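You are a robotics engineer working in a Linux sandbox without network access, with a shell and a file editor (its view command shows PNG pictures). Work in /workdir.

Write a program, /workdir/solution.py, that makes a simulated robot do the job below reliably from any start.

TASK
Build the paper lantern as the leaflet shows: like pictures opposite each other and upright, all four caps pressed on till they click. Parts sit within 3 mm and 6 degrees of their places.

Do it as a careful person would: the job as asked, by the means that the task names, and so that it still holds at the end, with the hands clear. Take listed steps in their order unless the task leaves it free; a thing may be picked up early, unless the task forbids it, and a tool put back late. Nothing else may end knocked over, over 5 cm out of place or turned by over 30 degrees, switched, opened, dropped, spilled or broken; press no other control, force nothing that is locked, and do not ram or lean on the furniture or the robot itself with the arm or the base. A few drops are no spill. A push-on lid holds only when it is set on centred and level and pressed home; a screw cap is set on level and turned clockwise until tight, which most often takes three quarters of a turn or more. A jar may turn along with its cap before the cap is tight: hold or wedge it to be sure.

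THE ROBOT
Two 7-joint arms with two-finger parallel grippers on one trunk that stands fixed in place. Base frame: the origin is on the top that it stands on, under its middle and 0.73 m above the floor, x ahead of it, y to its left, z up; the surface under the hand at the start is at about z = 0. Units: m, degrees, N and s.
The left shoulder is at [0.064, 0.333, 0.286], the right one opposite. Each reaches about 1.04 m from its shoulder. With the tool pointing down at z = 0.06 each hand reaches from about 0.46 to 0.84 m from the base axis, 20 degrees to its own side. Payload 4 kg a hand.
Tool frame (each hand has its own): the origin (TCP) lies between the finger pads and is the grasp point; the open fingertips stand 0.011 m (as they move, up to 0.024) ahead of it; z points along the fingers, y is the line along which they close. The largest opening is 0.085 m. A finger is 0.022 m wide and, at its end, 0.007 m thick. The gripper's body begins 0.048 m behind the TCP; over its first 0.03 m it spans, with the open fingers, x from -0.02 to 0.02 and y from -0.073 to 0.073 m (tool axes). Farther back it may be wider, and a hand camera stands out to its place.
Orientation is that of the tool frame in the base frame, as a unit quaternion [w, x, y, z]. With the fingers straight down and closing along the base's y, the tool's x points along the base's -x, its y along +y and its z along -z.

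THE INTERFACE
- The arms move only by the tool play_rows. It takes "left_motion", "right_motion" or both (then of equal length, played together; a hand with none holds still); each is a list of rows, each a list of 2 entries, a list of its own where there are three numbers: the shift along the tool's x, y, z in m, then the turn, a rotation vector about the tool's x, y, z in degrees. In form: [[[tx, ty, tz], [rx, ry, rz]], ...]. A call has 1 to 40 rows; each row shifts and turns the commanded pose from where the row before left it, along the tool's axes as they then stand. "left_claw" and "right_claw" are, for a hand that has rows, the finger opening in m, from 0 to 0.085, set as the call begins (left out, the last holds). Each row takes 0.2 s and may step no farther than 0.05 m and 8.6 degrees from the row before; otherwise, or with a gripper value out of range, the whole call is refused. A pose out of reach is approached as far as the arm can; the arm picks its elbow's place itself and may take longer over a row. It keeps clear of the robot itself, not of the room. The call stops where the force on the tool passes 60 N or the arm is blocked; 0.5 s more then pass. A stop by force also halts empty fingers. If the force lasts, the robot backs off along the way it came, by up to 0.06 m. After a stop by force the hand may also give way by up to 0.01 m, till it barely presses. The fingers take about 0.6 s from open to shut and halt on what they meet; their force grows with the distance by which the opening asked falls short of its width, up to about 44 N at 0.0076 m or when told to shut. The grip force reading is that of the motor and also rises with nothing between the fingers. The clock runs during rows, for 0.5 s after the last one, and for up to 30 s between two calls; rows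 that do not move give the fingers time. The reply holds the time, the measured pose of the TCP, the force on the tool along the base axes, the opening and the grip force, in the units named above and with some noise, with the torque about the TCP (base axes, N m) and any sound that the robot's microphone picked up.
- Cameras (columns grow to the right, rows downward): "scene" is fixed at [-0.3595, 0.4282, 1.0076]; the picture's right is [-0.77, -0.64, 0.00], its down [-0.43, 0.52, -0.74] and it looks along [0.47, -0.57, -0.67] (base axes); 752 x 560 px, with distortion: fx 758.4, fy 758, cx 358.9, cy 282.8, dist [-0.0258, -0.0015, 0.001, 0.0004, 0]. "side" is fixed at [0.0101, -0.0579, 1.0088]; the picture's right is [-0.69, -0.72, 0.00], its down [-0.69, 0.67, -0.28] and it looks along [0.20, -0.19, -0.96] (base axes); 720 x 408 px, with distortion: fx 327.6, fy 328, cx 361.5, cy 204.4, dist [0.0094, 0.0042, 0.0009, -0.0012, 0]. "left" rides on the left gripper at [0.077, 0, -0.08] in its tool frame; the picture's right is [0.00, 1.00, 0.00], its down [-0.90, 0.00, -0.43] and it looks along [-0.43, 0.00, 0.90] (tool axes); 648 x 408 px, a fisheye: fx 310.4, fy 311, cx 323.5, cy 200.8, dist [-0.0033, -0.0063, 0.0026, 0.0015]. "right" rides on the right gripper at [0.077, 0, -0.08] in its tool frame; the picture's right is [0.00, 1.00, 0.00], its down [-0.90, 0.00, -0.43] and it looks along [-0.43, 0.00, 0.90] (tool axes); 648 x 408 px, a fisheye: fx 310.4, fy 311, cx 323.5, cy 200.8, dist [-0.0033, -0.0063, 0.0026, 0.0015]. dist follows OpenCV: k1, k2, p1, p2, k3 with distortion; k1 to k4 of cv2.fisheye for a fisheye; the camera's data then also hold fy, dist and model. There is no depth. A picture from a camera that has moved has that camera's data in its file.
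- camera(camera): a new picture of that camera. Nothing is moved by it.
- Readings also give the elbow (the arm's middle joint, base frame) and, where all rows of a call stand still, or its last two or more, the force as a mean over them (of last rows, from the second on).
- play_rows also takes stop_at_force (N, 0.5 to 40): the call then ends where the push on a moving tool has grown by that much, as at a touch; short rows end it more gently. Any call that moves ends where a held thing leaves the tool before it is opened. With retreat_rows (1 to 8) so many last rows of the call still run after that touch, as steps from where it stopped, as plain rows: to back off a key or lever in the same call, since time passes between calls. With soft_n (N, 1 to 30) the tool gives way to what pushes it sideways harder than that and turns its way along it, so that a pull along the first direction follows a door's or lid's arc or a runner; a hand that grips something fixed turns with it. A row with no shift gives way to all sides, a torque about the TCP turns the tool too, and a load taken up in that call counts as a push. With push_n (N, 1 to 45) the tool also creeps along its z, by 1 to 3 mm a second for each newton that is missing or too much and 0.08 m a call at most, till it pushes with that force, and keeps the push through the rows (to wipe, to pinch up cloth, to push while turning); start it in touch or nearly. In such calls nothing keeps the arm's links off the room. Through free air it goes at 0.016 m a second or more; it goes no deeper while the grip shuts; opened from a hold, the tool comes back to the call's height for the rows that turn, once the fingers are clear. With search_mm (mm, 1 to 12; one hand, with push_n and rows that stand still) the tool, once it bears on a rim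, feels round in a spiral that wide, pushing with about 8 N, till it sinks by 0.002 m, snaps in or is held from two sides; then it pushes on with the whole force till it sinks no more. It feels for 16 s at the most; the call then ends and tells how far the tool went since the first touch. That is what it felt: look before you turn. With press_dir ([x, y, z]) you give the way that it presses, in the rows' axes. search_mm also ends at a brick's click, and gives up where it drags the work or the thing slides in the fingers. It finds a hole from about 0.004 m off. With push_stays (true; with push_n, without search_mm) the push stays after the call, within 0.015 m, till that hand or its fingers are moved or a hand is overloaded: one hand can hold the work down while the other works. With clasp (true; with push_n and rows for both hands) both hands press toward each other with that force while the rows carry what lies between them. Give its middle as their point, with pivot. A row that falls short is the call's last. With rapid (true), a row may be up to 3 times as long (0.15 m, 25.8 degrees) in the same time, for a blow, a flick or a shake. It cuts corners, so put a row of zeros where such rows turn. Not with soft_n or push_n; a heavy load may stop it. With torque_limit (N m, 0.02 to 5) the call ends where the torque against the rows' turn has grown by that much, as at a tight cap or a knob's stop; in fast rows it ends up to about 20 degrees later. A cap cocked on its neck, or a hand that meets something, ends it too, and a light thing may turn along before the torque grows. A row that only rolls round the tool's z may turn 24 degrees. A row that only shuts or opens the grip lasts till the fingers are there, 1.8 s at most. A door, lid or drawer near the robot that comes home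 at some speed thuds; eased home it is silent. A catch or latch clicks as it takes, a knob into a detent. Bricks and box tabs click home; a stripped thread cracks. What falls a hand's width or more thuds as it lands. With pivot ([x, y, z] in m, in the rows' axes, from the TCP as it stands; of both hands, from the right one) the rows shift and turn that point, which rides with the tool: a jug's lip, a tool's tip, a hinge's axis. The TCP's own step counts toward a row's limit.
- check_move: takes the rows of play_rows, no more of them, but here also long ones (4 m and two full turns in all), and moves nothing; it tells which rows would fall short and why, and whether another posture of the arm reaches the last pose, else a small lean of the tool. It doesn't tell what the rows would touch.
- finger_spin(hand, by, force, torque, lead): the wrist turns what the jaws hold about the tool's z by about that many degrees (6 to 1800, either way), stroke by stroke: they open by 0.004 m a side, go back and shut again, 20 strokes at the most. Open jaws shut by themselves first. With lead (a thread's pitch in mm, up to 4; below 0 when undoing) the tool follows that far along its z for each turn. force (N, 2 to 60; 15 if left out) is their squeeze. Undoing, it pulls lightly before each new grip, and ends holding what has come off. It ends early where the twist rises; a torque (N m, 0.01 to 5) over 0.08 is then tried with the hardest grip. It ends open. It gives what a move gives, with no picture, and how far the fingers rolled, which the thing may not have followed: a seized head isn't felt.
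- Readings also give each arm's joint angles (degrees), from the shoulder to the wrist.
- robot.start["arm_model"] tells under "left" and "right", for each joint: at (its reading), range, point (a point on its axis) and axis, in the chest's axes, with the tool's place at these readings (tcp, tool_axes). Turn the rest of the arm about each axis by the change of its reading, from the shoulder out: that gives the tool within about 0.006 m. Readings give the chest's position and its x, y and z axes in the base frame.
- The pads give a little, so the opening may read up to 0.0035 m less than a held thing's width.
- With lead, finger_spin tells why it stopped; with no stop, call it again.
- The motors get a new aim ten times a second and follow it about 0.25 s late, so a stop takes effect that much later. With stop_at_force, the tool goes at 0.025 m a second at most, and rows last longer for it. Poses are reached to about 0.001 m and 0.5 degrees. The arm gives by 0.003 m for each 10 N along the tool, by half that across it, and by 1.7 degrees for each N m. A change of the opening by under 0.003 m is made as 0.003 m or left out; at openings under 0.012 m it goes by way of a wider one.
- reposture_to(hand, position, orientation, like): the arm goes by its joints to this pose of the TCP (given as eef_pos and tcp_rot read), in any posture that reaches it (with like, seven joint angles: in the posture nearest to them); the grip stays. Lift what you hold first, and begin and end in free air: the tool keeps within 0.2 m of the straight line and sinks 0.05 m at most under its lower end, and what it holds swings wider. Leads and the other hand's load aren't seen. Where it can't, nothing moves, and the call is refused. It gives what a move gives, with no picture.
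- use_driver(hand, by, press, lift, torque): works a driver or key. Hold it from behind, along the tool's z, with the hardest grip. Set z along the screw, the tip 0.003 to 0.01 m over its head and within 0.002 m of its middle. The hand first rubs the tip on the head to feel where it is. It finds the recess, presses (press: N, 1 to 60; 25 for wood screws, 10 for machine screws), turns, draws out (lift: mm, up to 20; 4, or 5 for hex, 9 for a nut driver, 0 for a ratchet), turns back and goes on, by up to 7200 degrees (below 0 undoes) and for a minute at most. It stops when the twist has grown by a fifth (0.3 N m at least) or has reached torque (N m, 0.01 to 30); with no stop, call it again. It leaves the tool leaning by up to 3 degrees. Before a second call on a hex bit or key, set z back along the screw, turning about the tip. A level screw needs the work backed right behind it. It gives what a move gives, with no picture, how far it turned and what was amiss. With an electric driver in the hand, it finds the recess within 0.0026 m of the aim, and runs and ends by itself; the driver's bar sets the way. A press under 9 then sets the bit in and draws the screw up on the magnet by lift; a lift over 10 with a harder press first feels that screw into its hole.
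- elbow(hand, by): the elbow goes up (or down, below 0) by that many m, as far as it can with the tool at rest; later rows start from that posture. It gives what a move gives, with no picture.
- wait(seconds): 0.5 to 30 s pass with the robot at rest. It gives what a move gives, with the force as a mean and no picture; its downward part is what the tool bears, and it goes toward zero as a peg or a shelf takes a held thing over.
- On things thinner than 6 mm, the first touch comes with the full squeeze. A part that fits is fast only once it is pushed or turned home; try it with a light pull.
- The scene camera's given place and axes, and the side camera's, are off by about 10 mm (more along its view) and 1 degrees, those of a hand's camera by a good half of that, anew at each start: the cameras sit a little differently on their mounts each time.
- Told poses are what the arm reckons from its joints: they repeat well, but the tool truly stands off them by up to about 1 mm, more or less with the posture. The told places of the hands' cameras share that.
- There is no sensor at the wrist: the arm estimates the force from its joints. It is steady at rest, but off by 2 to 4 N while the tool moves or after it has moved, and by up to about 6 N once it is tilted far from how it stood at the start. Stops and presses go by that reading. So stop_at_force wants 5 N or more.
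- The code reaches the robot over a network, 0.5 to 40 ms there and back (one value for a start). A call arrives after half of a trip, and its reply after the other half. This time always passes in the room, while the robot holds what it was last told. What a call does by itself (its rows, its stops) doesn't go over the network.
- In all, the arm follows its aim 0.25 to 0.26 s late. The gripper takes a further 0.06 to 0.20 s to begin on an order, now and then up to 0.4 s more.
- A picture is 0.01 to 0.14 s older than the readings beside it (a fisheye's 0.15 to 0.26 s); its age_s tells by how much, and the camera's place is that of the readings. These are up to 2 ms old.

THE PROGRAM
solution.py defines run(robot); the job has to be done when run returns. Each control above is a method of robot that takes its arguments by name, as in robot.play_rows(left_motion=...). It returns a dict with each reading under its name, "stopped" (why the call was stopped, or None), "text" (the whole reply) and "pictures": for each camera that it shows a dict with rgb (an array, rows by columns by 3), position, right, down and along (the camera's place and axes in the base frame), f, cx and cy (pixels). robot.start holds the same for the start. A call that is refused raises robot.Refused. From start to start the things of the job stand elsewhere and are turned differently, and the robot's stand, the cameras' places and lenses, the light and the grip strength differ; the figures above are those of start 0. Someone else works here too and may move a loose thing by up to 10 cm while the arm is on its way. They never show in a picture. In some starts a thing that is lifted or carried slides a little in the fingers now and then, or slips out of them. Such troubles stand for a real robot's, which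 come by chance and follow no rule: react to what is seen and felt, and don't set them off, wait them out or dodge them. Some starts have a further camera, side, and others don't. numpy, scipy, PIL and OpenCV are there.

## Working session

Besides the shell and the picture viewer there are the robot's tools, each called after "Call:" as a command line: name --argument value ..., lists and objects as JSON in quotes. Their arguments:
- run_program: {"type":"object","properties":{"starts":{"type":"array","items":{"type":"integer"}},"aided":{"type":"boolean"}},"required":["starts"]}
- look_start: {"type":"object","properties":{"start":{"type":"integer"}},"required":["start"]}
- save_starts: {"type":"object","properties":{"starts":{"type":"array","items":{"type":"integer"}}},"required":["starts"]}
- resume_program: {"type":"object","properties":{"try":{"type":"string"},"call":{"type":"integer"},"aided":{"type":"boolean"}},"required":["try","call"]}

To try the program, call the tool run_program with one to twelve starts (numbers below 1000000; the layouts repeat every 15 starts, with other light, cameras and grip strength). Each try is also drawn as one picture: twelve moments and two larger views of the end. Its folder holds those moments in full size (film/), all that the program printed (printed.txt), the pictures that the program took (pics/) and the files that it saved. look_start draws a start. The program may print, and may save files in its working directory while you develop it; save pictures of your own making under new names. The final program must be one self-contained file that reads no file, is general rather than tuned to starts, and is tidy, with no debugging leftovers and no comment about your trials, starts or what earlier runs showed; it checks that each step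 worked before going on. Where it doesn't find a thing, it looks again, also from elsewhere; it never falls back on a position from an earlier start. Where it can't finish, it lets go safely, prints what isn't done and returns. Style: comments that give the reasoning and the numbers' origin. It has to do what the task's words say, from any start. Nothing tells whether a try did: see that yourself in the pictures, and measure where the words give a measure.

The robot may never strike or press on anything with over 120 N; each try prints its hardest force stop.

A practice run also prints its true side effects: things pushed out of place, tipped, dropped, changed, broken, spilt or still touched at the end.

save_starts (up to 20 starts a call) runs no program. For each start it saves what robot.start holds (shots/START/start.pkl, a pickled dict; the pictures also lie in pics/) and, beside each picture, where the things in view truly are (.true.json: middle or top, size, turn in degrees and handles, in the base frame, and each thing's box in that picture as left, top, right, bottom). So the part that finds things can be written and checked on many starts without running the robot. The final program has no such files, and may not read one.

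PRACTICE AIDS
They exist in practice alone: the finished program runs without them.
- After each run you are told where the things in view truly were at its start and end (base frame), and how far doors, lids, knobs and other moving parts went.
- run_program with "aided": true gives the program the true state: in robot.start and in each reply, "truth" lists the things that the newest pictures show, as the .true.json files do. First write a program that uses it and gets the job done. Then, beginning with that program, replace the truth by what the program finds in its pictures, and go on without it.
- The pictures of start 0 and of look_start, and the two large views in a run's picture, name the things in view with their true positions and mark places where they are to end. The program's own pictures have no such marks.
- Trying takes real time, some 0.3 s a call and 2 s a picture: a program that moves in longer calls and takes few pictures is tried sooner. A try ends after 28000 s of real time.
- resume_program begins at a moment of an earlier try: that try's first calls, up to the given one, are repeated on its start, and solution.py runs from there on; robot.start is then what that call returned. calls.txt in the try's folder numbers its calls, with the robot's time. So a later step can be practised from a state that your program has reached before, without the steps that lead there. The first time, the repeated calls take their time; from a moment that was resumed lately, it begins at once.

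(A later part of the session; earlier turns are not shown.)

Call:
run_program --starts '[1016,1017,1018,1019,1020,1021,1022,1023]'

```text
start 1016: the program ran to its end; ended at 1116 s after 909 calls; force stops 0; side effects: none; picture: runs/083_start1016/film.png
truly, at the start (base frame, m): lantern base middle [0.393, -0.286, 0.013], turned -143.0 degrees; battery candle middle [0.594, -0.252, 0.036], turned 111.0 degrees; grooved post middle [0.272, -0.157, 0.095], turned 137.0 degrees; grooved post middle [0.235, -0.123, 0.095], turned -133.0 degrees; grooved post middle [0.199, -0.089, 0.095], turned 137.0 degrees; grooved post middle [0.163, -0.055, 0.095], turned 47.0 degrees; toadstool panel middle [0.566, -0.392, 0.071], turned 138.0 degrees; fir panel middle [0.536, -0.425, 0.071], turned 138.0 degrees; toadstool panel middle [0.476, -0.491, 0.071], turned 138.0 degrees; fir panel middle [0.506, -0.458, 0.071], turned 138.0 degrees; crown frame middle [0.284, 0.045, 0.006], turned -154.0 degrees; post cap middle [0.323, -0.404, 0.011], turned 21.0 degrees; post cap middle [0.643, -0.182, 0.011], turned -65.0 degrees; post cap middle [0.428, -0.059, 0.011], turned -98.0 degrees; post cap middle [0.535, -0.127, 0.011], turned 129.0 degrees; paper lantern leaflet middle [0.266, -0.551, 0.133], turned 140.0 degrees
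truly, at the end (base frame, m): lantern base middle [0.393, -0.286, 0.013], turned -143.0 degrees; battery candle middle [0.392, -0.286, 0.052], turned 119.0 degrees; grooved post middle [0.382, -0.367, 0.097], turned 36.0 degrees; grooved post middle [0.311, -0.274, 0.097], turned -53.0 degrees; grooved post middle [0.474, -0.297, 0.097], turned 128.0 degrees; grooved post middle [0.404, -0.204, 0.097], turned -143.0 degrees; toadstool panel middle [0.428, -0.332, 0.091], turned -143.0 degrees; fir panel middle [0.439, -0.251, 0.091], turned 127.0 degrees; toadstool panel middle [0.357, -0.24, 0.091], turned -143.0 degrees; fir panel middle [0.346, -0.321, 0.091], turned 127.0 degrees; crown frame middle [0.393, -0.286, 0.163], turned 127.0 degrees; post cap middle [0.311, -0.274, 0.18], turned 55.0 degrees; post cap middle [0.382, -0.367, 0.18], turned -88.0 degrees; post cap middle [0.404, -0.204, 0.18], turned -120.0 degrees; post cap middle [0.474, -0.297, 0.18], turned 106.0 degrees; paper lantern leaflet middle [0.266, -0.551, 0.133], turned 140.0 degrees
The lantern is built.

start 1017: the program ran to its end; ended at 1254 s after 952 calls; force stops 0; side effects: none; picture: runs/083_start1017/film.png
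truly, at the start (base frame, m): lantern base middle [0.365, -0.311, 0.013], turned -145.0 degrees; battery candle middle [0.244, -0.467, 0.036], turned 170.0 degrees; grooved post middle [0.51, -0.366, 0.095], turned -39.0 degrees; grooved post middle [0.549, -0.397, 0.095], turned 51.0 degrees; grooved post middle [0.588, -0.429, 0.095], turned -39.0 degrees; grooved post middle [0.627, -0.46, 0.095], turned -129.0 degrees; toadstool panel middle [0.073, -0.155, 0.071], turned -45.0 degrees; fir panel middle [0.104, -0.123, 0.071], turned -45.0 degrees; toadstool panel middle [0.168, -0.059, 0.071], turned -45.0 degrees; fir panel middle [0.136, -0.091, 0.071], turned -45.0 degrees; crown frame middle [0.498, -0.623, 0.006], turned 58.0 degrees; post cap middle [0.014, -0.235, 0.011], turned -78.0 degrees; post cap middle [0.236, -0.24, 0.011], turned 60.0 degrees; post cap middle [0.189, -0.408, 0.011], turned 144.0 degrees; post cap middle [0.276, -0.557, 0.011], turned 78.0 degrees; paper lantern leaflet middle [0.61, -0.157, 0.133], turned -32.0 degrees
truly, at the end (base frame, m): lantern base middle [0.365, -0.311, 0.013], turned -145.0 degrees; battery candle middle [0.366, -0.311, 0.052], turned -154.0 degrees; grooved post middle [0.284, -0.297, 0.097], turned -55.0 degrees; grooved post middle [0.351, -0.392, 0.097], turned 35.0 degrees; grooved post middle [0.446, -0.325, 0.097], turned 125.0 degrees; grooved post middle [0.379, -0.23, 0.097], turned -145.0 degrees; toadstool panel middle [0.331, -0.263, 0.091], turned 35.0 degrees; fir panel middle [0.318, -0.344, 0.091], turned 125.0 degrees; toadstool panel middle [0.399, -0.359, 0.091], turned -145.0 degrees; fir panel middle [0.413, -0.277, 0.091], turned 125.0 degrees; crown frame middle [0.365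, -0.31, 0.163], turned 125.0 degrees; post cap middle [0.284, -0.297, 0.18], turned -103.0 degrees; post cap middle [0.379, -0.23, 0.18], turned 63.0 degrees; post cap middle [0.446, -0.325, 0.18], turned -155.0 degrees; post cap middle [0.351, -0.392, 0.18], turned 114.0 degrees
Going on after this: the cap is not where it was
The lantern is built.

start 1018: the program ran to its end; ended at 1127 s after 916 calls; force stops 0; side effects: none; picture: runs/083_start1018/film.png
truly, at the start (base frame, m): lantern base middle [0.419, -0.026, 0.013], turned -153.0 degrees; battery candle middle [0.648, -0.117, 0.036], turned -33.0 degrees; grooved post middle [0.352, 0.154, 0.095], turned 88.0 degrees; grooved post middle [0.354, 0.204, 0.095], turned 178.0 degrees; grooved post middle [0.355, 0.254, 0.095], turned 88.0 degrees; grooved post middle [0.357, 0.304, 0.095], turned -2.0 degrees; toadstool panel middle [0.572, -0.234, 0.071], turned 95.0 degrees; fir panel middle [0.527, -0.238, 0.071], turned 95.0 degrees; toadstool panel middle [0.438, -0.246, 0.071], turned 95.0 degrees; fir panel middle [0.482, -0.242, 0.071], turned 95.0 degrees; crown frame middle [0.546, 0.299, 0.006], turned -64.0 degrees; post cap middle [0.629, 0.075, 0.011], turned -90.0 degrees; post cap middle [0.561, 0.015, 0.011], turned 172.0 degrees; post cap middle [0.609, 0.03, 0.011], turned -119.0 degrees; post cap middle [0.416, 0.284, 0.011], turned -79.0 degrees; panel rack middle [0.507, -0.24, 0.014], turned 95.0 degrees
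truly, at the end (base frame, m): lantern base middle [0.419, -0.026, 0.013], turned -153.0 degrees; battery candle middle [0.42, -0.026, 0.052], turned -7.0 degrees; grooved post middle [0.395, -0.104, 0.097], turned 27.0 degrees; grooved post middle [0.444, 0.052, 0.097], turned -153.0 degrees; grooved post middle [0.498, -0.051, 0.097], turned 117.0 degrees; grooved post middle [0.341, -0.001, 0.097], turned -63.0 degrees; toadstool panel middle [0.392, 0.025, 0.091], turned -153.0 degrees; fir panel middle [0.368, -0.053, 0.091], turned 118.0 degrees; toadstool panel middle [0.446, -0.078, 0.091], turned 27.0 degrees; fir panel middle [0.47, 0.001, 0.091], turned 117.0 degrees; crown frame middle [0.419, -0.026, 0.163], turned -63.0 degrees; post cap middle [0.395, -0.104, 0.18], turned -93.0 degrees; post cap middle [0.498, -0.051, 0.18], turned 171.0 degrees; post cap middle [0.341, -0.001, 0.18], turned -92.0 degrees; post cap middle [0.444, 0.052, 0.18], turned -112.0 degrees
The lantern is built.

start 1019: the program ran to its end; ended at 1320 s after 1046 calls; force stops 0; side effects: none; picture: runs/083_start1019/film.png
truly, at the start (base frame, m): lantern base middle [0.49, -0.006, 0.013], turned 79.0 degrees; battery candle middle [0.652, -0.142, 0.036], turned -122.0 degrees; grooved post middle [0.435, 0.176, 0.095], turned 103.0 degrees; grooved post middle [0.424, 0.224, 0.095], turned -167.0 degrees; grooved post middle [0.413, 0.273, 0.095], turned 103.0 degrees; grooved post middle [0.401, 0.322, 0.095], turned 13.0 degrees; toadstool panel middle [0.549, -0.211, 0.071], turned 88.0 degrees; fir panel middle [0.504, -0.209, 0.071], turned 88.0 degrees; toadstool panel middle [0.414, -0.206, 0.071], turned 88.0 degrees; fir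 panel middle [0.459, -0.207, 0.071], turned 88.0 degrees; crown frame middle [0.573, 0.262, 0.006], turned -87.0 degrees; post cap middle [0.637, -0.239, 0.011], turned -95.0 degrees; post cap middle [0.618, 0.032, 0.011], turned 27.0 degrees; post cap middle [0.613, 0.093, 0.011], turned 63.0 degrees; post cap middle [0.357, 0.103, 0.011], turned -14.0 degrees; panel rack middle [0.484, -0.208, 0.014], turned 88.0 degrees
truly, at the end (base frame, m): lantern base middle [0.49, -0.006, 0.013], turned 79.0 degrees; battery candle middle [0.489, -0.006, 0.052], turned -109.0 degrees; grooved post middle [0.558, 0.039, 0.097], turned 169.0 degrees; grooved post middle [0.444, 0.062, 0.097], turned -101.0 degrees; grooved post middle [0.422, -0.052, 0.097], turned -11.0 degrees; grooved post middle [0.536, -0.075, 0.097], turned 79.0 degrees; toadstool panel middle [0.547, -0.018, 0.091], turned 79.0 degrees; fir panel middle [0.501, 0.051, 0.091], turned 168.0 degrees; toadstool panel middle [0.434, 0.005, 0.091], turned 79.0 degrees; fir panel middle [0.478, -0.064, 0.091], turned 169.0 degrees; crown frame middle [0.49, -0.007, 0.163], turned 169.0 degrees; post cap middle [0.536, -0.075, 0.18], turned -77.0 degrees; post cap middle [0.558, 0.039, 0.18], turned 15.0 degrees; post cap middle [0.444, 0.062, 0.18], turned 51.0 degrees; post cap middle [0.421, -0.052, 0.18], turned -26.0 degrees
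Going on after this: the panel had slid in the fingers and was put back
The lantern is built.

start 1020: the program ran to its end; ended at 1175 s after 936 calls; force stops 0; side effects: none; picture: runs/083_start1020/film.png
truly, at the start (base frame, m): lantern base middle [0.272, -0.188, 0.013], turned -66.0 degrees; battery candle middle [0.03, -0.193, 0.036], turned 2.0 degrees; grooved post middle [0.342, -0.397, 0.095], turned -106.0 degrees; grooved post middle [0.329, -0.445, 0.095], turned -16.0 degrees; grooved post middle [0.315, -0.493, 0.095], turned -106.0 degrees; grooved post middle [0.301, -0.541, 0.095], turned 164.0 degrees; toadstool panel middle [0.201, 0.03, 0.071], turned -92.0 degrees; fir panel middle [0.246, 0.029, 0.071], turned -92.0 degrees; toadstool panel middle [0.336, 0.026, 0.071], turned -92.0 degrees; fir panel middle [0.291, 0.027, 0.071], turned -92.0 degrees; crown frame middle [0.061, -0.575, 0.006], turned -9.0 degrees; post cap middle [0.059, -0.069, 0.011], turned -114.0 degrees; post cap middle [0.028, -0.255, 0.011], turned 112.0 degrees; post cap middle [0.17, -0.352, 0.011], turned 143.0 degrees; post cap middle [0.141, -0.434, 0.011], turned -18.0 degrees; lantern paper carton middle [0.55, -0.78, 0.018], turned -101.0 degrees
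truly, at the end (base frame, m): lantern base middle [0.272, -0.188, 0.013], turned -66.0 degrees; battery candle middle [0.272, -0.189, 0.052], turned 25.0 degrees; grooved post middle [0.243, -0.265, 0.097], turned 24.0 degrees; grooved post middle [0.195, -0.159, 0.097], turned -65.0 degrees; grooved post middle [0.349, -0.217, 0.097], turned 114.0 degrees; grooved post middle [0.301, -0.111, 0.097], turned -155.0 degrees; toadstool panel middle [0.295, -0.241, 0.091], turned -155.0 degrees; fir panel middle [0.219, -0.212, 0.091], turned -66.0 degrees; toadstool panel middle [0.248, -0.135, 0.091], turned -156.0 degrees; fir panel middle [0.325, -0.164, 0.091], turned -66.0 degrees; crown frame middle [0.272, -0.188, 0.163], turned 24.0 degrees; post cap middle [0.301, -0.111, 0.18], turned -95.0 degrees; post cap middle [0.243, -0.265, 0.18], turned 48.0 degrees; post cap middle [0.195, -0.159, 0.18], turned -161.0 degrees; post cap middle [0.349, -0.217, 0.18], turned 5.0 degrees
The lantern is built.

start 1021: the program ran to its end; ended at 1160 s after 929 calls; force stops 0; side effects: none; picture: runs/083_start1021/film.png
truly, at the start (base frame, m): lantern base middle [0.276, -0.162, 0.013], turned -162.0 degrees; battery candle middle [0.104, -0.151, 0.036], turned -104.0 degrees; grooved post middle [0.331, -0.324, 0.095], turned -106.0 degrees; grooved post middle [0.317, -0.372, 0.095], turned -16.0 degrees; grooved post middle [0.303, -0.42, 0.095], turned -106.0 degrees; grooved post middle [0.289, -0.468, 0.095], turned 164.0 degrees; toadstool panel middle [0.206, 0.139, 0.071], turned -90.0 degrees; fir panel middle [0.251, 0.139, 0.071], turned -90.0 degrees; toadstool panel middle [0.341, 0.139, 0.071], turned -90.0 degrees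; fir panel middle [0.296, 0.139, 0.071], turned -90.0 degrees; crown frame middle [0.094, -0.49, 0.006], turned 14.0 degrees; post cap middle [0.126, -0.009, 0.011], turned -177.0 degrees; post cap middle [0.099, 0.167, 0.011], turned 59.0 degrees; post cap middle [0.09, 0.031, 0.011], turned -101.0 degrees; post cap middle [0.049, -0.189, 0.011], turned -118.0 degrees; paper lantern leaflet middle [0.515, -0.074, 0.133], turned -86.0 degrees
truly, at the end (base frame, m): lantern base middle [0.276, -0.162, 0.013], turned -162.0 degrees; battery candle middle [0.276, -0.163, 0.052], turned -83.0 degrees; grooved post middle [0.204, -0.125, 0.097], turned -71.0 degrees; grooved post middle [0.239, -0.235, 0.097], turned 18.0 degrees; grooved post middle [0.349, -0.2, 0.097], turned 108.0 degrees; grooved post middle [0.314, -0.089, 0.097], turned -162.0 degrees; toadstool panel middle [0.258, -0.108, 0.091], turned -162.0 degrees; fir panel middle [0.332, -0.145, 0.091], turned -72.0 degrees; toadstool panel middle [0.294, -0.217, 0.091], turned -163.0 degrees; fir panel middle [0.221, -0.18, 0.091], turned -72.0 degrees; crown frame middle [0.277, -0.162, 0.163], turned 17.0 degrees; post cap middle [0.349, -0.2, 0.18], turned -162.0 degrees; post cap middle [0.314, -0.089, 0.18], turned 16.0 degrees; post cap middle [0.204, -0.125, 0.18], turned -113.0 degrees; post cap middle [0.239, -0.235, 0.18], turned -99.0 degrees
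The lantern is built.

start 1022: the program ran to its end; ended at 1107 s after 903 calls; force stops 0; side effects: none; picture: runs/083_start1022/film.png
truly, at the start (base frame, m): lantern base middle [0.348, 0.228, 0.013], turned 96.0 degrees; battery candle middle [0.283, 0.047, 0.036], turned 121.0 degrees; grooved post middle [0.385, 0.414, 0.095], turned 47.0 degrees; grooved post middle [0.419, 0.451, 0.095], turned 137.0 degrees; grooved post middle [0.453, 0.488, 0.095], turned 47.0 degrees; grooved post middle [0.487, 0.524, 0.095], turned -43.0 degrees; toadstool panel middle [0.211, 0.09, 0.071], turned 53.0 degrees; fir panel middle [0.175, 0.117, 0.071], turned 53.0 degrees; toadstool panel middle [0.104, 0.172, 0.071], turned 53.0 degrees; fir panel middle [0.14, 0.145, 0.071], turned 53.0 degrees; crown frame middle [0.712, 0.42, 0.006], turned -63.0 degrees; post cap middle [0.566, 0.173, 0.011], turned 19.0 degrees; post cap middle [0.456, 0.119, 0.011], turned 53.0 degrees; post cap middle [0.443, 0.371, 0.011], turned -121.0 degrees; post cap middle [0.632, 0.243, 0.011], turned -62.0 degrees; paper lantern leaflet middle [0.262, 0.535, 0.133], turned 37.0 degrees
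truly, at the end (base frame, m): lantern base middle [0.348, 0.228, 0.013], turned 96.0 degrees; battery candle middle [0.348, 0.228, 0.052], turned 129.0 degrees; grooved post middle [0.412, 0.177, 0.097], turned 96.0 degrees; grooved post middle [0.297, 0.164, 0.097], turned 6.0 degrees; grooved post middle [0.284, 0.28, 0.097], turned -84.0 degrees; grooved post middle [0.4, 0.292, 0.097], turned -174.0 degrees; toadstool panel middle [0.342, 0.285, 0.091], turned 6.0 degrees; fir panel middle [0.406, 0.234, 0.091], turned 96.0 degrees; toadstool panel middle [0.354, 0.171, 0.091], turned -174.0 degrees; fir panel middle [0.29, 0.223, 0.091], turned 96.0 degrees; crown frame middle [0.348, 0.228, 0.163], turned -84.0 degrees; post cap middle [0.297, 0.164, 0.18], turned -4.0 degrees; post cap middle [0.412, 0.177, 0.18], turned 58.0 degrees; post cap middle [0.284, 0.28, 0.18], turned -142.0 degrees; post cap middle [0.4, 0.292, 0.18], turned -56.0 degrees; paper lantern leaflet middle [0.262, 0.535, 0.133], turned 37.0 degrees
The lantern is built.

start 1023: the program ran to its end; ended at 1132 s after 927 calls; force stops 0; side effects: none; picture: runs/083_start1023/film.png
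truly, at the start (base frame, m): lantern base middle [0.468, 0.016, 0.013], turned 157.0 degrees; battery candle middle [0.621, -0.165, 0.036], turned -122.0 degrees; grooved post middle [0.37, 0.16, 0.095], turned 90.0 degrees; grooved post middle [0.37, 0.21, 0.095], turned -180.0 degrees; grooved post middle [0.37, 0.26, 0.095], turned 90.0 degrees; grooved post middle [0.37, 0.31, 0.095], turned 0.0 degrees; toadstool panel middle [0.506, -0.322, 0.071], turned 57.0 degrees; fir panel middle [0.468, -0.297, 0.071], turned 57.0 degrees; toadstool panel middle [0.393, -0.249, 0.071], turned 57.0 degrees; fir panel middle [0.431, -0.273, 0.071], turned 57.0 degrees; crown frame middle [0.51, 0.35, 0.006], turned 96.0 degrees; post cap middle [0.639, 0.172, 0.011], turned 50.0 degrees; post cap middle [0.618, -0.009, 0.011], turned 107.0 degrees; post cap middle [0.409, -0.129, 0.011], turned -164.0 degrees; post cap middle [0.636, 0.055, 0.011], turned 165.0 degrees; panel rack middle [0.451, -0.286, 0.014], turned 57.0 degrees
truly, at the end (base frame, m): lantern base middle [0.468, 0.016, 0.013], turned 157.0 degrees; battery candle middle [0.468, 0.016, 0.052], turned -86.0 degrees; grooved post middle [0.391, -0.014, 0.097], turned -24.0 degrees; grooved post middle [0.438, 0.092, 0.097], turned -114.0 degrees; grooved post middle [0.544, 0.046, 0.097], turned 157.0 degrees; grooved post middle [0.498, -0.061, 0.097], turned 67.0 degrees; toadstool panel middle [0.522, -0.008, 0.091], turned 67.0 degrees; fir panel middle [0.445, -0.037, 0.091], turned 156.0 degrees; toadstool panel middle [0.414, 0.039, 0.091], turned 67.0 degrees; fir panel middle [0.491, 0.069, 0.091], turned 157.0 degrees; crown frame middle [0.468, 0.016, 0.163], turned 67.0 degrees;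 post cap middle [0.438, 0.092, 0.18], turned 27.0 degrees; post cap middle [0.498, -0.061, 0.18], turned 113.0 degrees; post cap middle [0.391, -0.014, 0.18], turned -157.0 degrees; post cap middle [0.544, 0.046, 0.18], turned 171.0 degrees
The lantern is built.
```

View /workdir/runs/083_start1017/film.png

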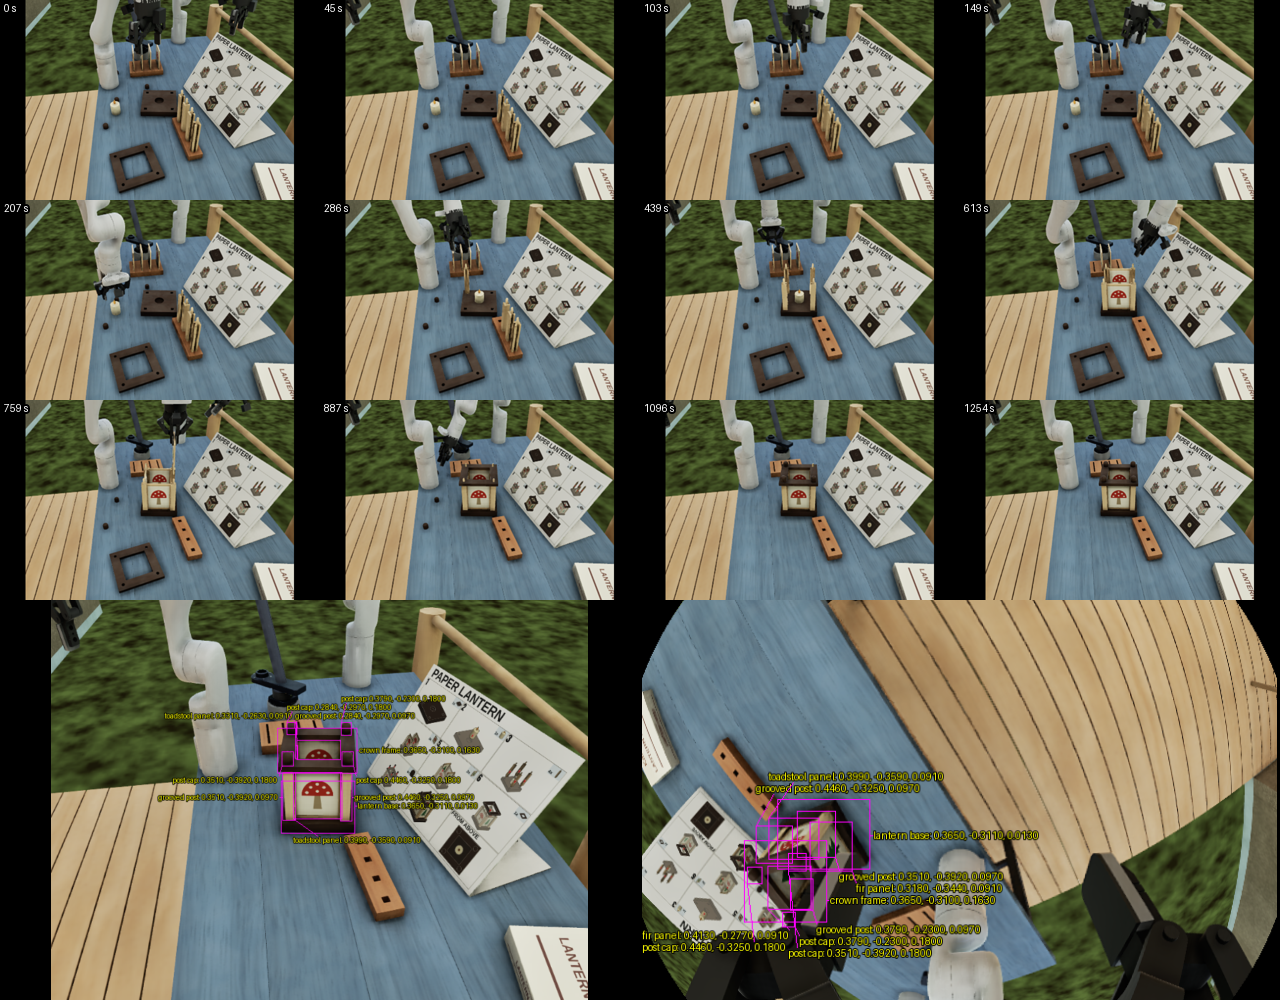

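```bash
cd /workdir && python dev/judge.py 083 170 | grep -v "CHECK\|left the tool\|heard"; cat src/65_clasp.py
```

```text
== 083_start1016 no truth []
    The lantern is built.
== 083_start1017 no truth []
    Going on after this: the cap is not where it was
    The lantern is built.
== 083_start1018 no truth []
    The lantern is built.
== 083_start1019 no truth []
    Going on after this: the panel had slid in the fingers and was put back
    The lantern is built.
== 083_start1020 no truth []
    The lantern is built.
== 083_start1021 no truth []
    The lantern is built.
== 083_start1022 no truth []
    The lantern is built.
== 083_start1023 no truth []
    The lantern is built.


# ----------------------------------------------------------------------------- standing a panel up

LEANS = np.arange(-70, 71, 10)      # of a clasping hand, about the line between the fingertips
APART = 0.035       # so far beside the panel, one hand can come or go without the other
# The tool, from where its fingers bear. It is splayed a little, so that they bear near their tips.
FLANK = turn('y', 2) @ turn('z', 180) @ DOWN @ shift(0.011, 0, 0.002 - fingertips(0))
TWISTS = np.array([(-20, 10), (-10, 20), (20, -10), (10, -20), (-30, 0), (0, 30), (30, 0), (0, -30)])


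def between(start, end, count):
    """So many states of a clasp, evenly from one to another."""
    step = step_between(start[0], end[0])
    return [(start[0] @ nudge(share * step), *(a + share * (b - a) for a, b in zip(start[1:], end[1:])))
            for share in np.linspace(0, 1, count)]


class Clasp:
    """One way to stand up a panel that has fallen flat, where no finger can get under it.

    The shut fingers of both hands press their sides on two opposite edges, near one end. The panel
    is lifted and swung down. It is too thin to stand alone, so it is leant on a post of the
    lantern, where one hand can take it as usual.
    A hub is a pose midway between the fingertips, with x toward the left hand and z up. A state
    is a hub, the leans of both hands, and the gap asked for between fingers and panel.
    """

    def __init__(self, cell, panel, yaw, inset, slant, height, flip):
        self.cell, self.thing, self.seat, self.height = cell, panel, None, height
        self.span, side = (PANEL_HEIGHT, PANEL_WIDTH) if yaw else (PANEL_WIDTH, PANEL_HEIGHT)
        self.line = shift(z=PANEL_HEIGHT / 2) @ turn('y', yaw) @ shift(z=side / 2 - inset) @ turn('z', flip)
        self.hub, self.sense = panel.pose @ self.line @ turn('x', -self.tilt), np.sign(self.tilt)
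        self.slant = slant * self.sense         # the tilt at which it will lean
        # The hub of the leaning panel, from the foot of what it leans on; x points away from that.
        self.propped = (shift(0.004 + inset * np.sin(np.radians(slant)), 0, (side - inset) * np.cos(np.radians(slant)))
                        @ turn('z', -90 * self.sense))
        self.swing = self.standing = None       # the hubs at which it is swung down and let go
        self.first = self.ready = self.twisted = None       # leans: at the table, and at both ends of a twist
        self.range = None               # by so many degrees both hands can turn on from ready
        self.state = None               # as last commanded

    @property
    def tilt(self):
        """Degrees by which the panel is swung out from hanging straight down."""
        line = self.thing.pose @ self.line
        return np.degrees(np.arctan2(line[2, 1], line[2, 2]))

    @property
    def landing(self):
        return self.standing @ turn('x', self.slant) @ inverse(self.line)

    @property
    def cost(self):
        """Mainly the degrees by which the panel has to slip between the fingers, as it creeps toward their tips."""
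        slip = abs(self.tilt - self.slant) - self.range - self.sense * np.mean(self.first - self.ready)
        return (slip + 0.3 * length(self.first - self.ready) + 15 * (self.twisted == self.ready).any()
                + 0.1 * apart(self.hub, self.swing)[1])

    def tools(self, hub, leans, gap):
        return [hub @ turn('x', lean) @ turn('z', yaw) @ shift(self.span / 2 + gap) @ FLANK
                for lean, yaw in zip(leans, (0, 180))]

    def over(self, hub):
        """A level hub over another, at the height at which the panel is carried and swung."""
        return on_table(*hub[:2, 3], yaw_of(hub), self.height)

    # ---------------------------------------------------------------------------------- planning

    def free(self, leans, *stops):
        """For each left lean with each right one, whether both arms are free at all stops, each a hub and a gap."""
        free, balls = np.ones([len(some) for some in leans], bool), hand_balls(0)
        for hub, gap in stops:
            arms = []
            for axis, hand, tools in zip((1, 0), self.cell.hands, self.tools(hub, leans, gap)):
                allowed = hand.room([self.thing], planning=True).allows(tools, balls, 0)
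                allowed &= gaps_to([self.thing], carry(tools, balls[:, :3]), balls[:, 3], table=False).min(1) > -0.002
                free &= np.expand_dims(allowed & ~np.array([hand.avoids(tool) for tool in tools]), axis)
                arms.append(hand.arm.balls(hand.arm.solve(tools), balls))
            if not free.any():
                break
            (left, radii), (right, _) = arms
            for at in map(tuple, np.argwhere(free)):
                free[at] = (length(left[at[0], :, None] - right[at[1]]) - radii[:, None] - radii).min() > 0.005
        return free

    def pairs(self, *stops):
        """The leans of both hands that are free at all stops."""
        return {tuple(pair) for pair in LEANS[np.argwhere(self.free(np.array([LEANS] * 2), *stops))].tolist()}

    def clear(self, lines):
        """How far the panel is from other things, for poses of the line between the fingertips."""
        skin = carry(inverse(self.line), self.thing.skin(0.006))
        return gaps_to(self.cell.hands[0].room([self.thing]).things, carry(lines, skin), 0, table=False).min(-1)

    def spots(self):
        """Hubs at which the panel leans on the outer edge of a post, off its middle to leave room for a finger."""
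        hubs = np.array([self.cell.base.pose @ turn('z', yaw) @ shift(CORNER + 0.01, CORNER + 0.01) @ turn('z', bearing)
                         @ shift(y=aside) @ self.propped for yaw, bearing, aside in
                         itertools.product(QUARTERS, range(5, 90, 20), (-0.025, 0.025))])
        hubs = hubs[np.abs(wrap(yaw_of(hubs) - yaw_of(self.hub))) < 130]
        for out in (0, 0.012):      # its foot has to reach the table even if it comes down a little farther out
            hubs = hubs[self.clear(hubs @ shift(y=self.sense * out) @ turn('x', self.slant)) > 0]
        return hubs

    def options(self):
        """For each spot, its best few ways, as copies of this clasp. The carry is not tested here."""
        high = self.over(self.hub)
        firsts = self.pairs(*((shift(z=z) @ self.hub, 0.004) for z in (0.003, 0.05)), (high, 0), (high, APART))
        firsts = [np.array(pair) for pair in firsts if max(map(abs, pair)) <= 50]
        for self.standing in self.spots() if firsts else ():
            lasts = self.pairs((self.standing, 0.008), (self.over(self.standing), 0.008))
            ways = [copy.copy(self) for out in (0.06, 0.12) if lasts for _ in self.swings(firsts, lasts, out)]
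            yield from sorted(ways, key=lambda way: way.cost)[:12:4]

    def swings(self, firsts, lasts, out):
        """Takes on each way to swing the panel down so far out from its spot, where the hands can have the lasts.

        The panel may come down by 20 degrees more than is needed, so their turn has to be able to end early.
        """
        self.swing = self.over(self.standing) @ shift(y=self.sense * out)
        if self.clear(self.swing @ turn('x', np.linspace(self.slant, 100 * self.sense, 6))).min() > 0.005:
            swung = self.pairs((self.swing, 0))
            for self.ready, self.range in itertools.product(map(np.array, swung), (30, 40, 50, 60)):
                way = [tuple(self.ready - self.sense * turned) for turned in range(0, self.range + 1, 10)]
                twisted = [pair for pair in self.ready + TWISTS if tuple(pair) in swung]
                if twisted and swung.issuperset(way) and lasts.issuperset(way[-3:]):
                    self.twisted = twisted[0]
                    self.first = min(firsts, key=lambda pair: length(pair - self.ready - 20 * self.sense))
                    yield

    def carried(self):
        """States from over the lying panel to where it is swung."""
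        return between((self.over(self.hub), self.first, 0), (self.swing, self.ready, 0), 9)

    def can_carry(self):
        """On the way the hands take their new leans, and the panel may turn with either of them."""
        states, tilt = self.carried()[1:], self.tilt
        lines = np.array([hub @ turn('x', tilt + leans - self.first) for hub, leans, _ in states])
        return self.clear(lines).min() > 0.002 and all(self.free(leans[:, None], (hub, 0)) for hub, leans, _ in states)

    # ------------------------------------------------------------------------------------ moving

    def rows(self, states):
        ways = zip(*(self.tools(*state) for state in states))
        return {f'{hand.side}_motion': rows_through(way) for hand, way in zip(self.cell.hands, ways)}

    def can_follow(self, states):
        return 'every row is in reach' in self.cell.robot.check_move(**self.rows(states))['text']

    def move(self, hub=None, leans=None, gap=None):
        """Moves both hands as one. The arms are soft, so the squeeze is set by the gap that is asked for."""
        start = self.state
        self.state = end = tuple(old if new is None else new for old, new in zip(start, (hub, leans, gap)))
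        step = step_between(start[0], end[0])
        count = int(max(length(step[:3]) / 0.008, np.degrees(length(step[3:])) / 2.5,
                        np.abs(end[1] - start[1]).max() / 3, abs(end[2] - start[2]) / 0.004))
        if self.cell.call('play_rows', **self.rows(between(start, end, min(count, 36) + 2) + [end] * 2))['stopped']:
            raise Trouble(f'the hands were stopped at the panel: {self.cell.readings["stopped"]}')

    @property
    def squeeze(self):
        """The force with which the hands press toward each other."""
        left, right = (np.array(hand.reading('contact_force')) for hand in self.cell.hands)
        return (left - right) @ self.state[0][:3, 0] / 2

    @property
    def slack(self):
        """By how much the fingers are farther apart than the panel is wide."""
        left, right = (place_of(hand.tool @ inverse(FLANK)) for hand in self.cell.hands)
        return (left - right) @ self.state[0][:3, 0] - self.span

    def come(self):
        """Brings the hands over the panel, one after the other, and looks whether it is still there."""
        cell, last = self.cell, self.ready - self.sense * self.range
        self.state = self.over(self.hub), self.first, APART
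        stops = [self.state, (self.hub, self.first, 0), *self.carried(), (self.swing, self.twisted, 0),
                 *between((self.swing, self.ready, 0), (self.swing, last, 0), 4), (self.standing, last, 0)]
        try:
            for hand, tool in zip(cell.hands, self.tools(*self.state)):
                hand.go(tool, 0, alone=hand is cell.hands[0])
                hand.settle(tool)
            if not self.can_follow(stops):
                raise OutOfReach('the arms cannot clasp the panel that way')
        except OutOfReach:
            for hand, tool in zip(cell.hands, self.tools(*self.state)):
                hand.barred.append(tool)
            raise
        if not cell.verify([hand.steady_look() for hand in cell.hands], self.thing):
            raise Trouble('the panel is not where it was')
        self.hub = self.thing.pose @ self.line @ turn('x', -self.tilt)

    def take(self):
        """Sets the fingers down beside the panel, and closes in till they stop coming and 4 mm more on each side."""
        self.move(gap=0.005)
        self.move(shift(z=0.015) @ self.hub)
        for hand, tool in zip(self.cell.hands, self.tools(self.hub, self.first, 0.005)):
            hand.settle(shift(z=0.008) @ tool)
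            hand.creep(shift(z=-0.006) @ tool, 2)
        self.state = self.hub, self.first, 0.005
        while self.slack - 2 * self.state[2] < 0.008 or self.slack > 0.002:
            if self.slack < -0.004 or self.squeeze > 15:
                raise Trouble('the panel is not between the hands')
            self.move(gap=self.state[2] - 0.001)

    def look(self, expected):
        """Finds how the clasped panel hangs, and where the fingers have crept to on it."""
        panel, hub, views = self.thing, self.state[0], [hand.look() for hand in self.cell.hands]
        ways = [(hub @ turn('x', tilt) @ inverse(self.line), (0.001, 0.003, 0.003, 8, 2, 2), 12)
                for tilt in (expected, *self.sense * np.arange(-10, 155, 12))]
        if best_fit(views, [panel], self.cell.things, ways, ways[0][0] @ self.line, bonus=0.03) < 0.4:
            raise Trouble('the panel is not between the hands')
        self.line = inverse(panel.pose) @ hub @ turn('x', self.tilt)

    def can_end(self, leans):
        """Whether the hands can turn on to these leans and then bring the panel to its spot."""
        hubs = self.swing, self.over(self.standing), self.standing
        return self.free(leans[:, None], *((hub, 0) for hub in hubs)) and self.can_follow(
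            [*between(self.state, (self.swing, leans, 0), 4), *((hub, leans, 0) for hub in hubs[1:])])

    def swing_down(self):
        """Friction keeps the clasped panel from swinging down, and the wrists can turn it part of the way only.

        But while the hands twist against each other their frictions cancel, and under a squeeze of
        7 N it sinks by about 20 degrees a stroke. Tells whether it came to its slant.
        """
        self.look(self.tilt + np.mean(self.ready - self.first))
        for _ in range(8):
            last = self.ready - self.tilt + self.slant
            if abs(self.tilt - self.slant) < self.range + 20 and self.can_end(last):
                self.move(leans=last)
                self.look(self.slant)
                break
            while self.squeeze > 6.5 and self.state[2] < -0.002:
                self.move(gap=self.state[2] + 0.0005)
            self.move(leans=self.twisted)
            self.move(leans=self.ready)
            self.look(self.tilt - 20 * self.sense)
        return abs(self.tilt - self.slant) < 6

    def stand_up(self):
        self.cell.doubted = self.thing.middle
        self.come()
        try:
            self.take()
            self.move(self.over(self.hub))
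            self.move(self.swing, self.ready)
            if not self.swing_down():
                self.cell.hands[0].barred.append(self.tools(self.swing, self.ready, 0)[0])
                self.move(leans=self.ready)
                self.move(self.over(self.hub), self.first)
                self.move(shift(z=0.012) @ self.hub)
                raise Trouble('the panel would not swing down and was laid back')
            self.move(self.over(self.standing))
            self.move(shift(z=0.002 - self.thing.lowest) @ self.state[0])
            self.thing.pose = self.state[0] @ turn('x', self.tilt) @ inverse(self.line)
            self.cell.doubted = self.thing.middle
        finally:
            self.move(gap=0.008)
            self.move(self.over(self.state[0]))


def clasps(cell, panel):
    """The ways to stand a panel up: on its foot, or else on a side, from where one hand can still turn it upright.

    The fingers bear at least 25 mm from its middle; with less, its weight does not swing it down.
    """
    for yaw, inset in ((0, 0.02), (90, 0.02), (-90, 0.02), (0, 0.04)):
        options = [option for way in itertools.product((20, 12), (0.15, 0.23), (0, 180))
                   for option in Clasp(cell, panel, yaw, inset, *way).options()]
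        yield from filter(Clasp.can_carry, sorted(options, key=lambda option: option.cost))
```

```bash
cd /workdir && cat dev/plan_why.py; cat dev/plan_clasps.py; cat dev/falls.py; sed -n 1,60p dev/45_panel_A.py
```

```text
import sys; sys.path.insert(0,'dev')
from cases import *
from collections import Counter
def real():
    for run in ('024_start3','026_start61','032_start2000','032_start2001'):
        S=load(run); ns=list(S); c=cell_at(S[ns[-1]]); l=laid_out(int(run.split('start')[1])%15); c.table,c.border=l.table,l.border
        for h in c.hands: h.held=None
        yield run,c,[p for p in c.all('panel') if p.strayed][0]
C=Counter()
def can_carry(self):
    states, tilt = self.carried(), self.tilt
    lines = np.array([hub @ turn('x', tilt + leans - self.first) for hub, leans, _ in states[1:]])
    a=self.clear(lines).min() > 0.002
    f=[self.free(leans[:, None], (hub, gap)).all() for hub, leans, gap in [(*states[0][:2], APART), *states]]
    C[(round(self.swing[2,3],2).item(),bool(a),'apart' if not f[0] else 'start' if not f[1] else 'mid' if not all(f) else 'ok')]+=1
    return a and all(f)
Clasp.can_carry=can_carry
for i,(name,c,p) in enumerate(itertools.chain(real(),cases())):
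    if name not in sys.argv[1:]: continue
    C.clear(); n=0
    for yaw,flip in itertools.product((0,90,-90),(0,180)):
        n+=len(list(Clasp(c,p,20,yaw,0.02,flip).ways()))
    print(name,n,dict(C))
import sys; sys.path.insert(0,'dev')
from cases import *
def real():
    for run in ('024_start3','026_start61','032_start2000','032_start2001'):
        S=load(run); ns=list(S); c=cell_at(S[ns[-1]]); l=laid_out(int(run.split('start')[1])%15); c.table,c.border=l.table,l.border
        for h in c.hands: h.held=None
        yield run,c,[p for p in c.all('panel') if p.strayed][0]
part=int(sys.argv[1]) if len(sys.argv)>1 else None
for i,(name,c,p) in enumerate(itertools.chain(real(),cases())):
    if part is not None and i%2!=part: continue
    t0=time.time(); b=Builder(c); seats=[s for s in c.base.seats['panel'] if all(length(t.place-place_of(s.pose))>0.01 for t in c.things)][:2]
    s='t%.0f z%.0f'%(np.degrees(np.arccos(min(1,abs(p.pose[2,1])))),p.middle[2]*1e3); out=[]
    for k in clasps(c,p):
        l=1 if b.leads_on(k,seats,1) else 2 if b.leads_on(k,seats,2) else 0
        out.append((k.span,int(k.slant),k.first.tolist(),k.ready.tolist(),k.twisted.tolist(),int(k.sense*k.range),round(wrap(yaw_of(k.standing)-yaw_of(k.hub))),k.height,round(k.cost),l))
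        if l or time.time()-t0>150: break
    print(name,s,p.middle,len(out),out[-1:],'%.1fs'%(time.time()-t0),flush=True)
"""Collect every review in which a part was lost, with its truth."""
import sys; sys.path.insert(0,'dev')
from common import *
CNT={'post':4,'panel':4,'cap':4,'crown':1,'candle':1}
out=[]
for d in sorted(glob.glob('runs/0[2-9]*/shots.pkl')):
    run=d.split('/')[1]
    try: S=load(run)
    except Exception as e: print(run,'skip',repr(e)[:50]); continue
    ns=list(S); i=0
    tags=[S[n]['tag'] for n in ns]
    first=[n for n in ns if S[n]['tag'].endswith('fetch')]
    if not first: continue
    prev=set()
    for i,n in enumerate(ns):
        kinds=[t[0] for t in S[n]['things']]
        miss={k for k in CNT if kinds.count(k)<CNT[k]} if n>first[0] and all(r in kinds for r in('base','post rack','panel rack')) else set()
        for k in miss-prev:
            grp=[m for m in ns[i:i+3] if [t[0] for t in S[m]['things']].count(k)<CNT[k]]
            if len(grp)<2: continue
            old=[Thing(*t[:2]) for t in S[ns[i-1]]['things'] if t[0]==k]; now=[Thing(*t[:2]) for t in S[n]['things'] if t[0]==k]
            last=[t for t in old if not any(length(t.place-o.place)<0.005 for o in now)]
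            L={tuple(x['centre']):x for m in grp[-1:] for x in S[m]['truth'] or [] if NAMES.get(x['name'])==k and not any(length(o.middle-x['centre'])<0.012 for o in now)}
            if len(L)==1 and last:
                x=list(L.values())[0]; out.append((run,grp,k,last[0].pose,x)); print(run,grp,k,x['centre'],x['tilt'])
        prev=miss
pickle.dump(out,open('dev/falls.pkl','wb'))


# ------------------------------------------------------------------------ a panel that has fallen

# Lying flat, a panel is wider than the jaws. So one hand's shut fingers back its foot, while the other presses
# the end of a pad on its top edge and raises it like a strut. Past upright it tips onto the second finger.
# These poses are given from the middle of its foot, with x pointing away from its top and z up.
SPAN = 0.055            # between the two fingers; the second then reaches farthest in under the top edge
ALONE = 66              # from this tilt on the table's friction holds the foot, and the backing hand leaves
TIPPED, CAUGHT = 96, 122        # the tilts at which the panel is let go, and at which it is caught
RAISERS = list(itertools.product((0, 15, -15, 30, -30, 45, -45), (1, -1)))      # sideways lean, side of the camera
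BACKERS = (45, -45, 35, -35, 60, -60)       # sideways lean, which takes this hand's body out of the other's way
FORK = 0.07             # opening of the fingers that push a panel along by one edge
TURNING = 0.15          # tighter round a bend than this, one of them would leave the edge


def tilted(tilts):
    """The pose of a panel that is raised by so many degrees."""
    return turn('y', np.subtract(tilts, 90)) @ shift(0.0027) @ turn('z', 90)


def raising(lean, side, tilts):
    """The raising tool at these tilts. It leans back to keep the second finger over the panel, at last forward."""
    tools = turn('y', np.interp(tilts, (ALONE, TIPPED), (-10, CAUGHT - 90))) @ turn('z', 90 * side) @ DOWN
    tools = tools @ turn('y', lean)
    tools[..., :3, 3] = place_of(tilted(tilts) @ shift(z=PANEL_HEIGHT))
    return tools @ shift(0.011 * np.sign(lean), -side * SPAN / 2, -fingertips(SPAN))


def backing(lean):
    """The backing tool, the sharp side of its fingers toward the foot and its camera away from it."""
    return (shift(0.005, 0, 0.002) @ turn('y', -2) @ turn('z', 180) @ DOWN @ turn('x', lean)
            @ shift(0.011, -0.005 * np.sign(lean), -fingertips(0)))


BEFORE_RAISING, BEFORE_BACKING = shift(-0.02, 0, 0.1), shift(0.03, 0, 0.1)
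RAISING_WAYS = np.array([[BEFORE_RAISING @ raising(*way, 0), shift(-0.006, 0, 0.003) @ raising(*way, 0),
                          *raising(*way, [22, 44, ALONE + 4, 80, 88, TIPPED + 5]),
                          raising(*way, TIPPED + 5) @ shift(z=0.02)] for way in RAISERS])
BACKING_WAYS = np.array([[BEFORE_BACKING @ backing(lean), shift(z=0.003) @ backing(lean)] for lean in BACKERS])
RISING_PANEL = carry(tilted([3, 30, 60, 90, CAUGHT]), Thing('panel', np.eye(4)).skin(0.025)).reshape(-1, 3)


def lying(panel):
    """The frame of a panel's foot, were it flat on the table."""
    x, y, _ = -panel.pose[:3, 2]
    return on_table(*panel.middle[:2], np.degrees(np.arctan2(y, x))) @ shift(PANEL_HEIGHT / 2)


def ways_to_raise(hands, rooms, foot, margin):
    """Yields the raising hand, its lean and side, and the other hand's lean; the most upright hands first."""
    def able(room, ways, opening):
        q = room.arm.solve(foot @ ways)
        good = (room.arm.slack(q) > 400 * margin).all(1) & (np.abs(np.diff(q[..., 6])) < 90).all(1)
        if good.any():      # the margin is kept from things, not from the table
            balls = hand_balls(opening)
            near_by = gaps_to(room.things, carry(foot @ ways[good], balls[:, :3]), balls[:, 3], table=False)
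            good[good] = (near_by.min(-1) > margin).all(1) & (room.clearance(q[good], balls) > 0).all(1)
        return [(n, *room.arm.balls(q[n], hand_balls(opening))) for n in np.flatnonzero(good)]
```

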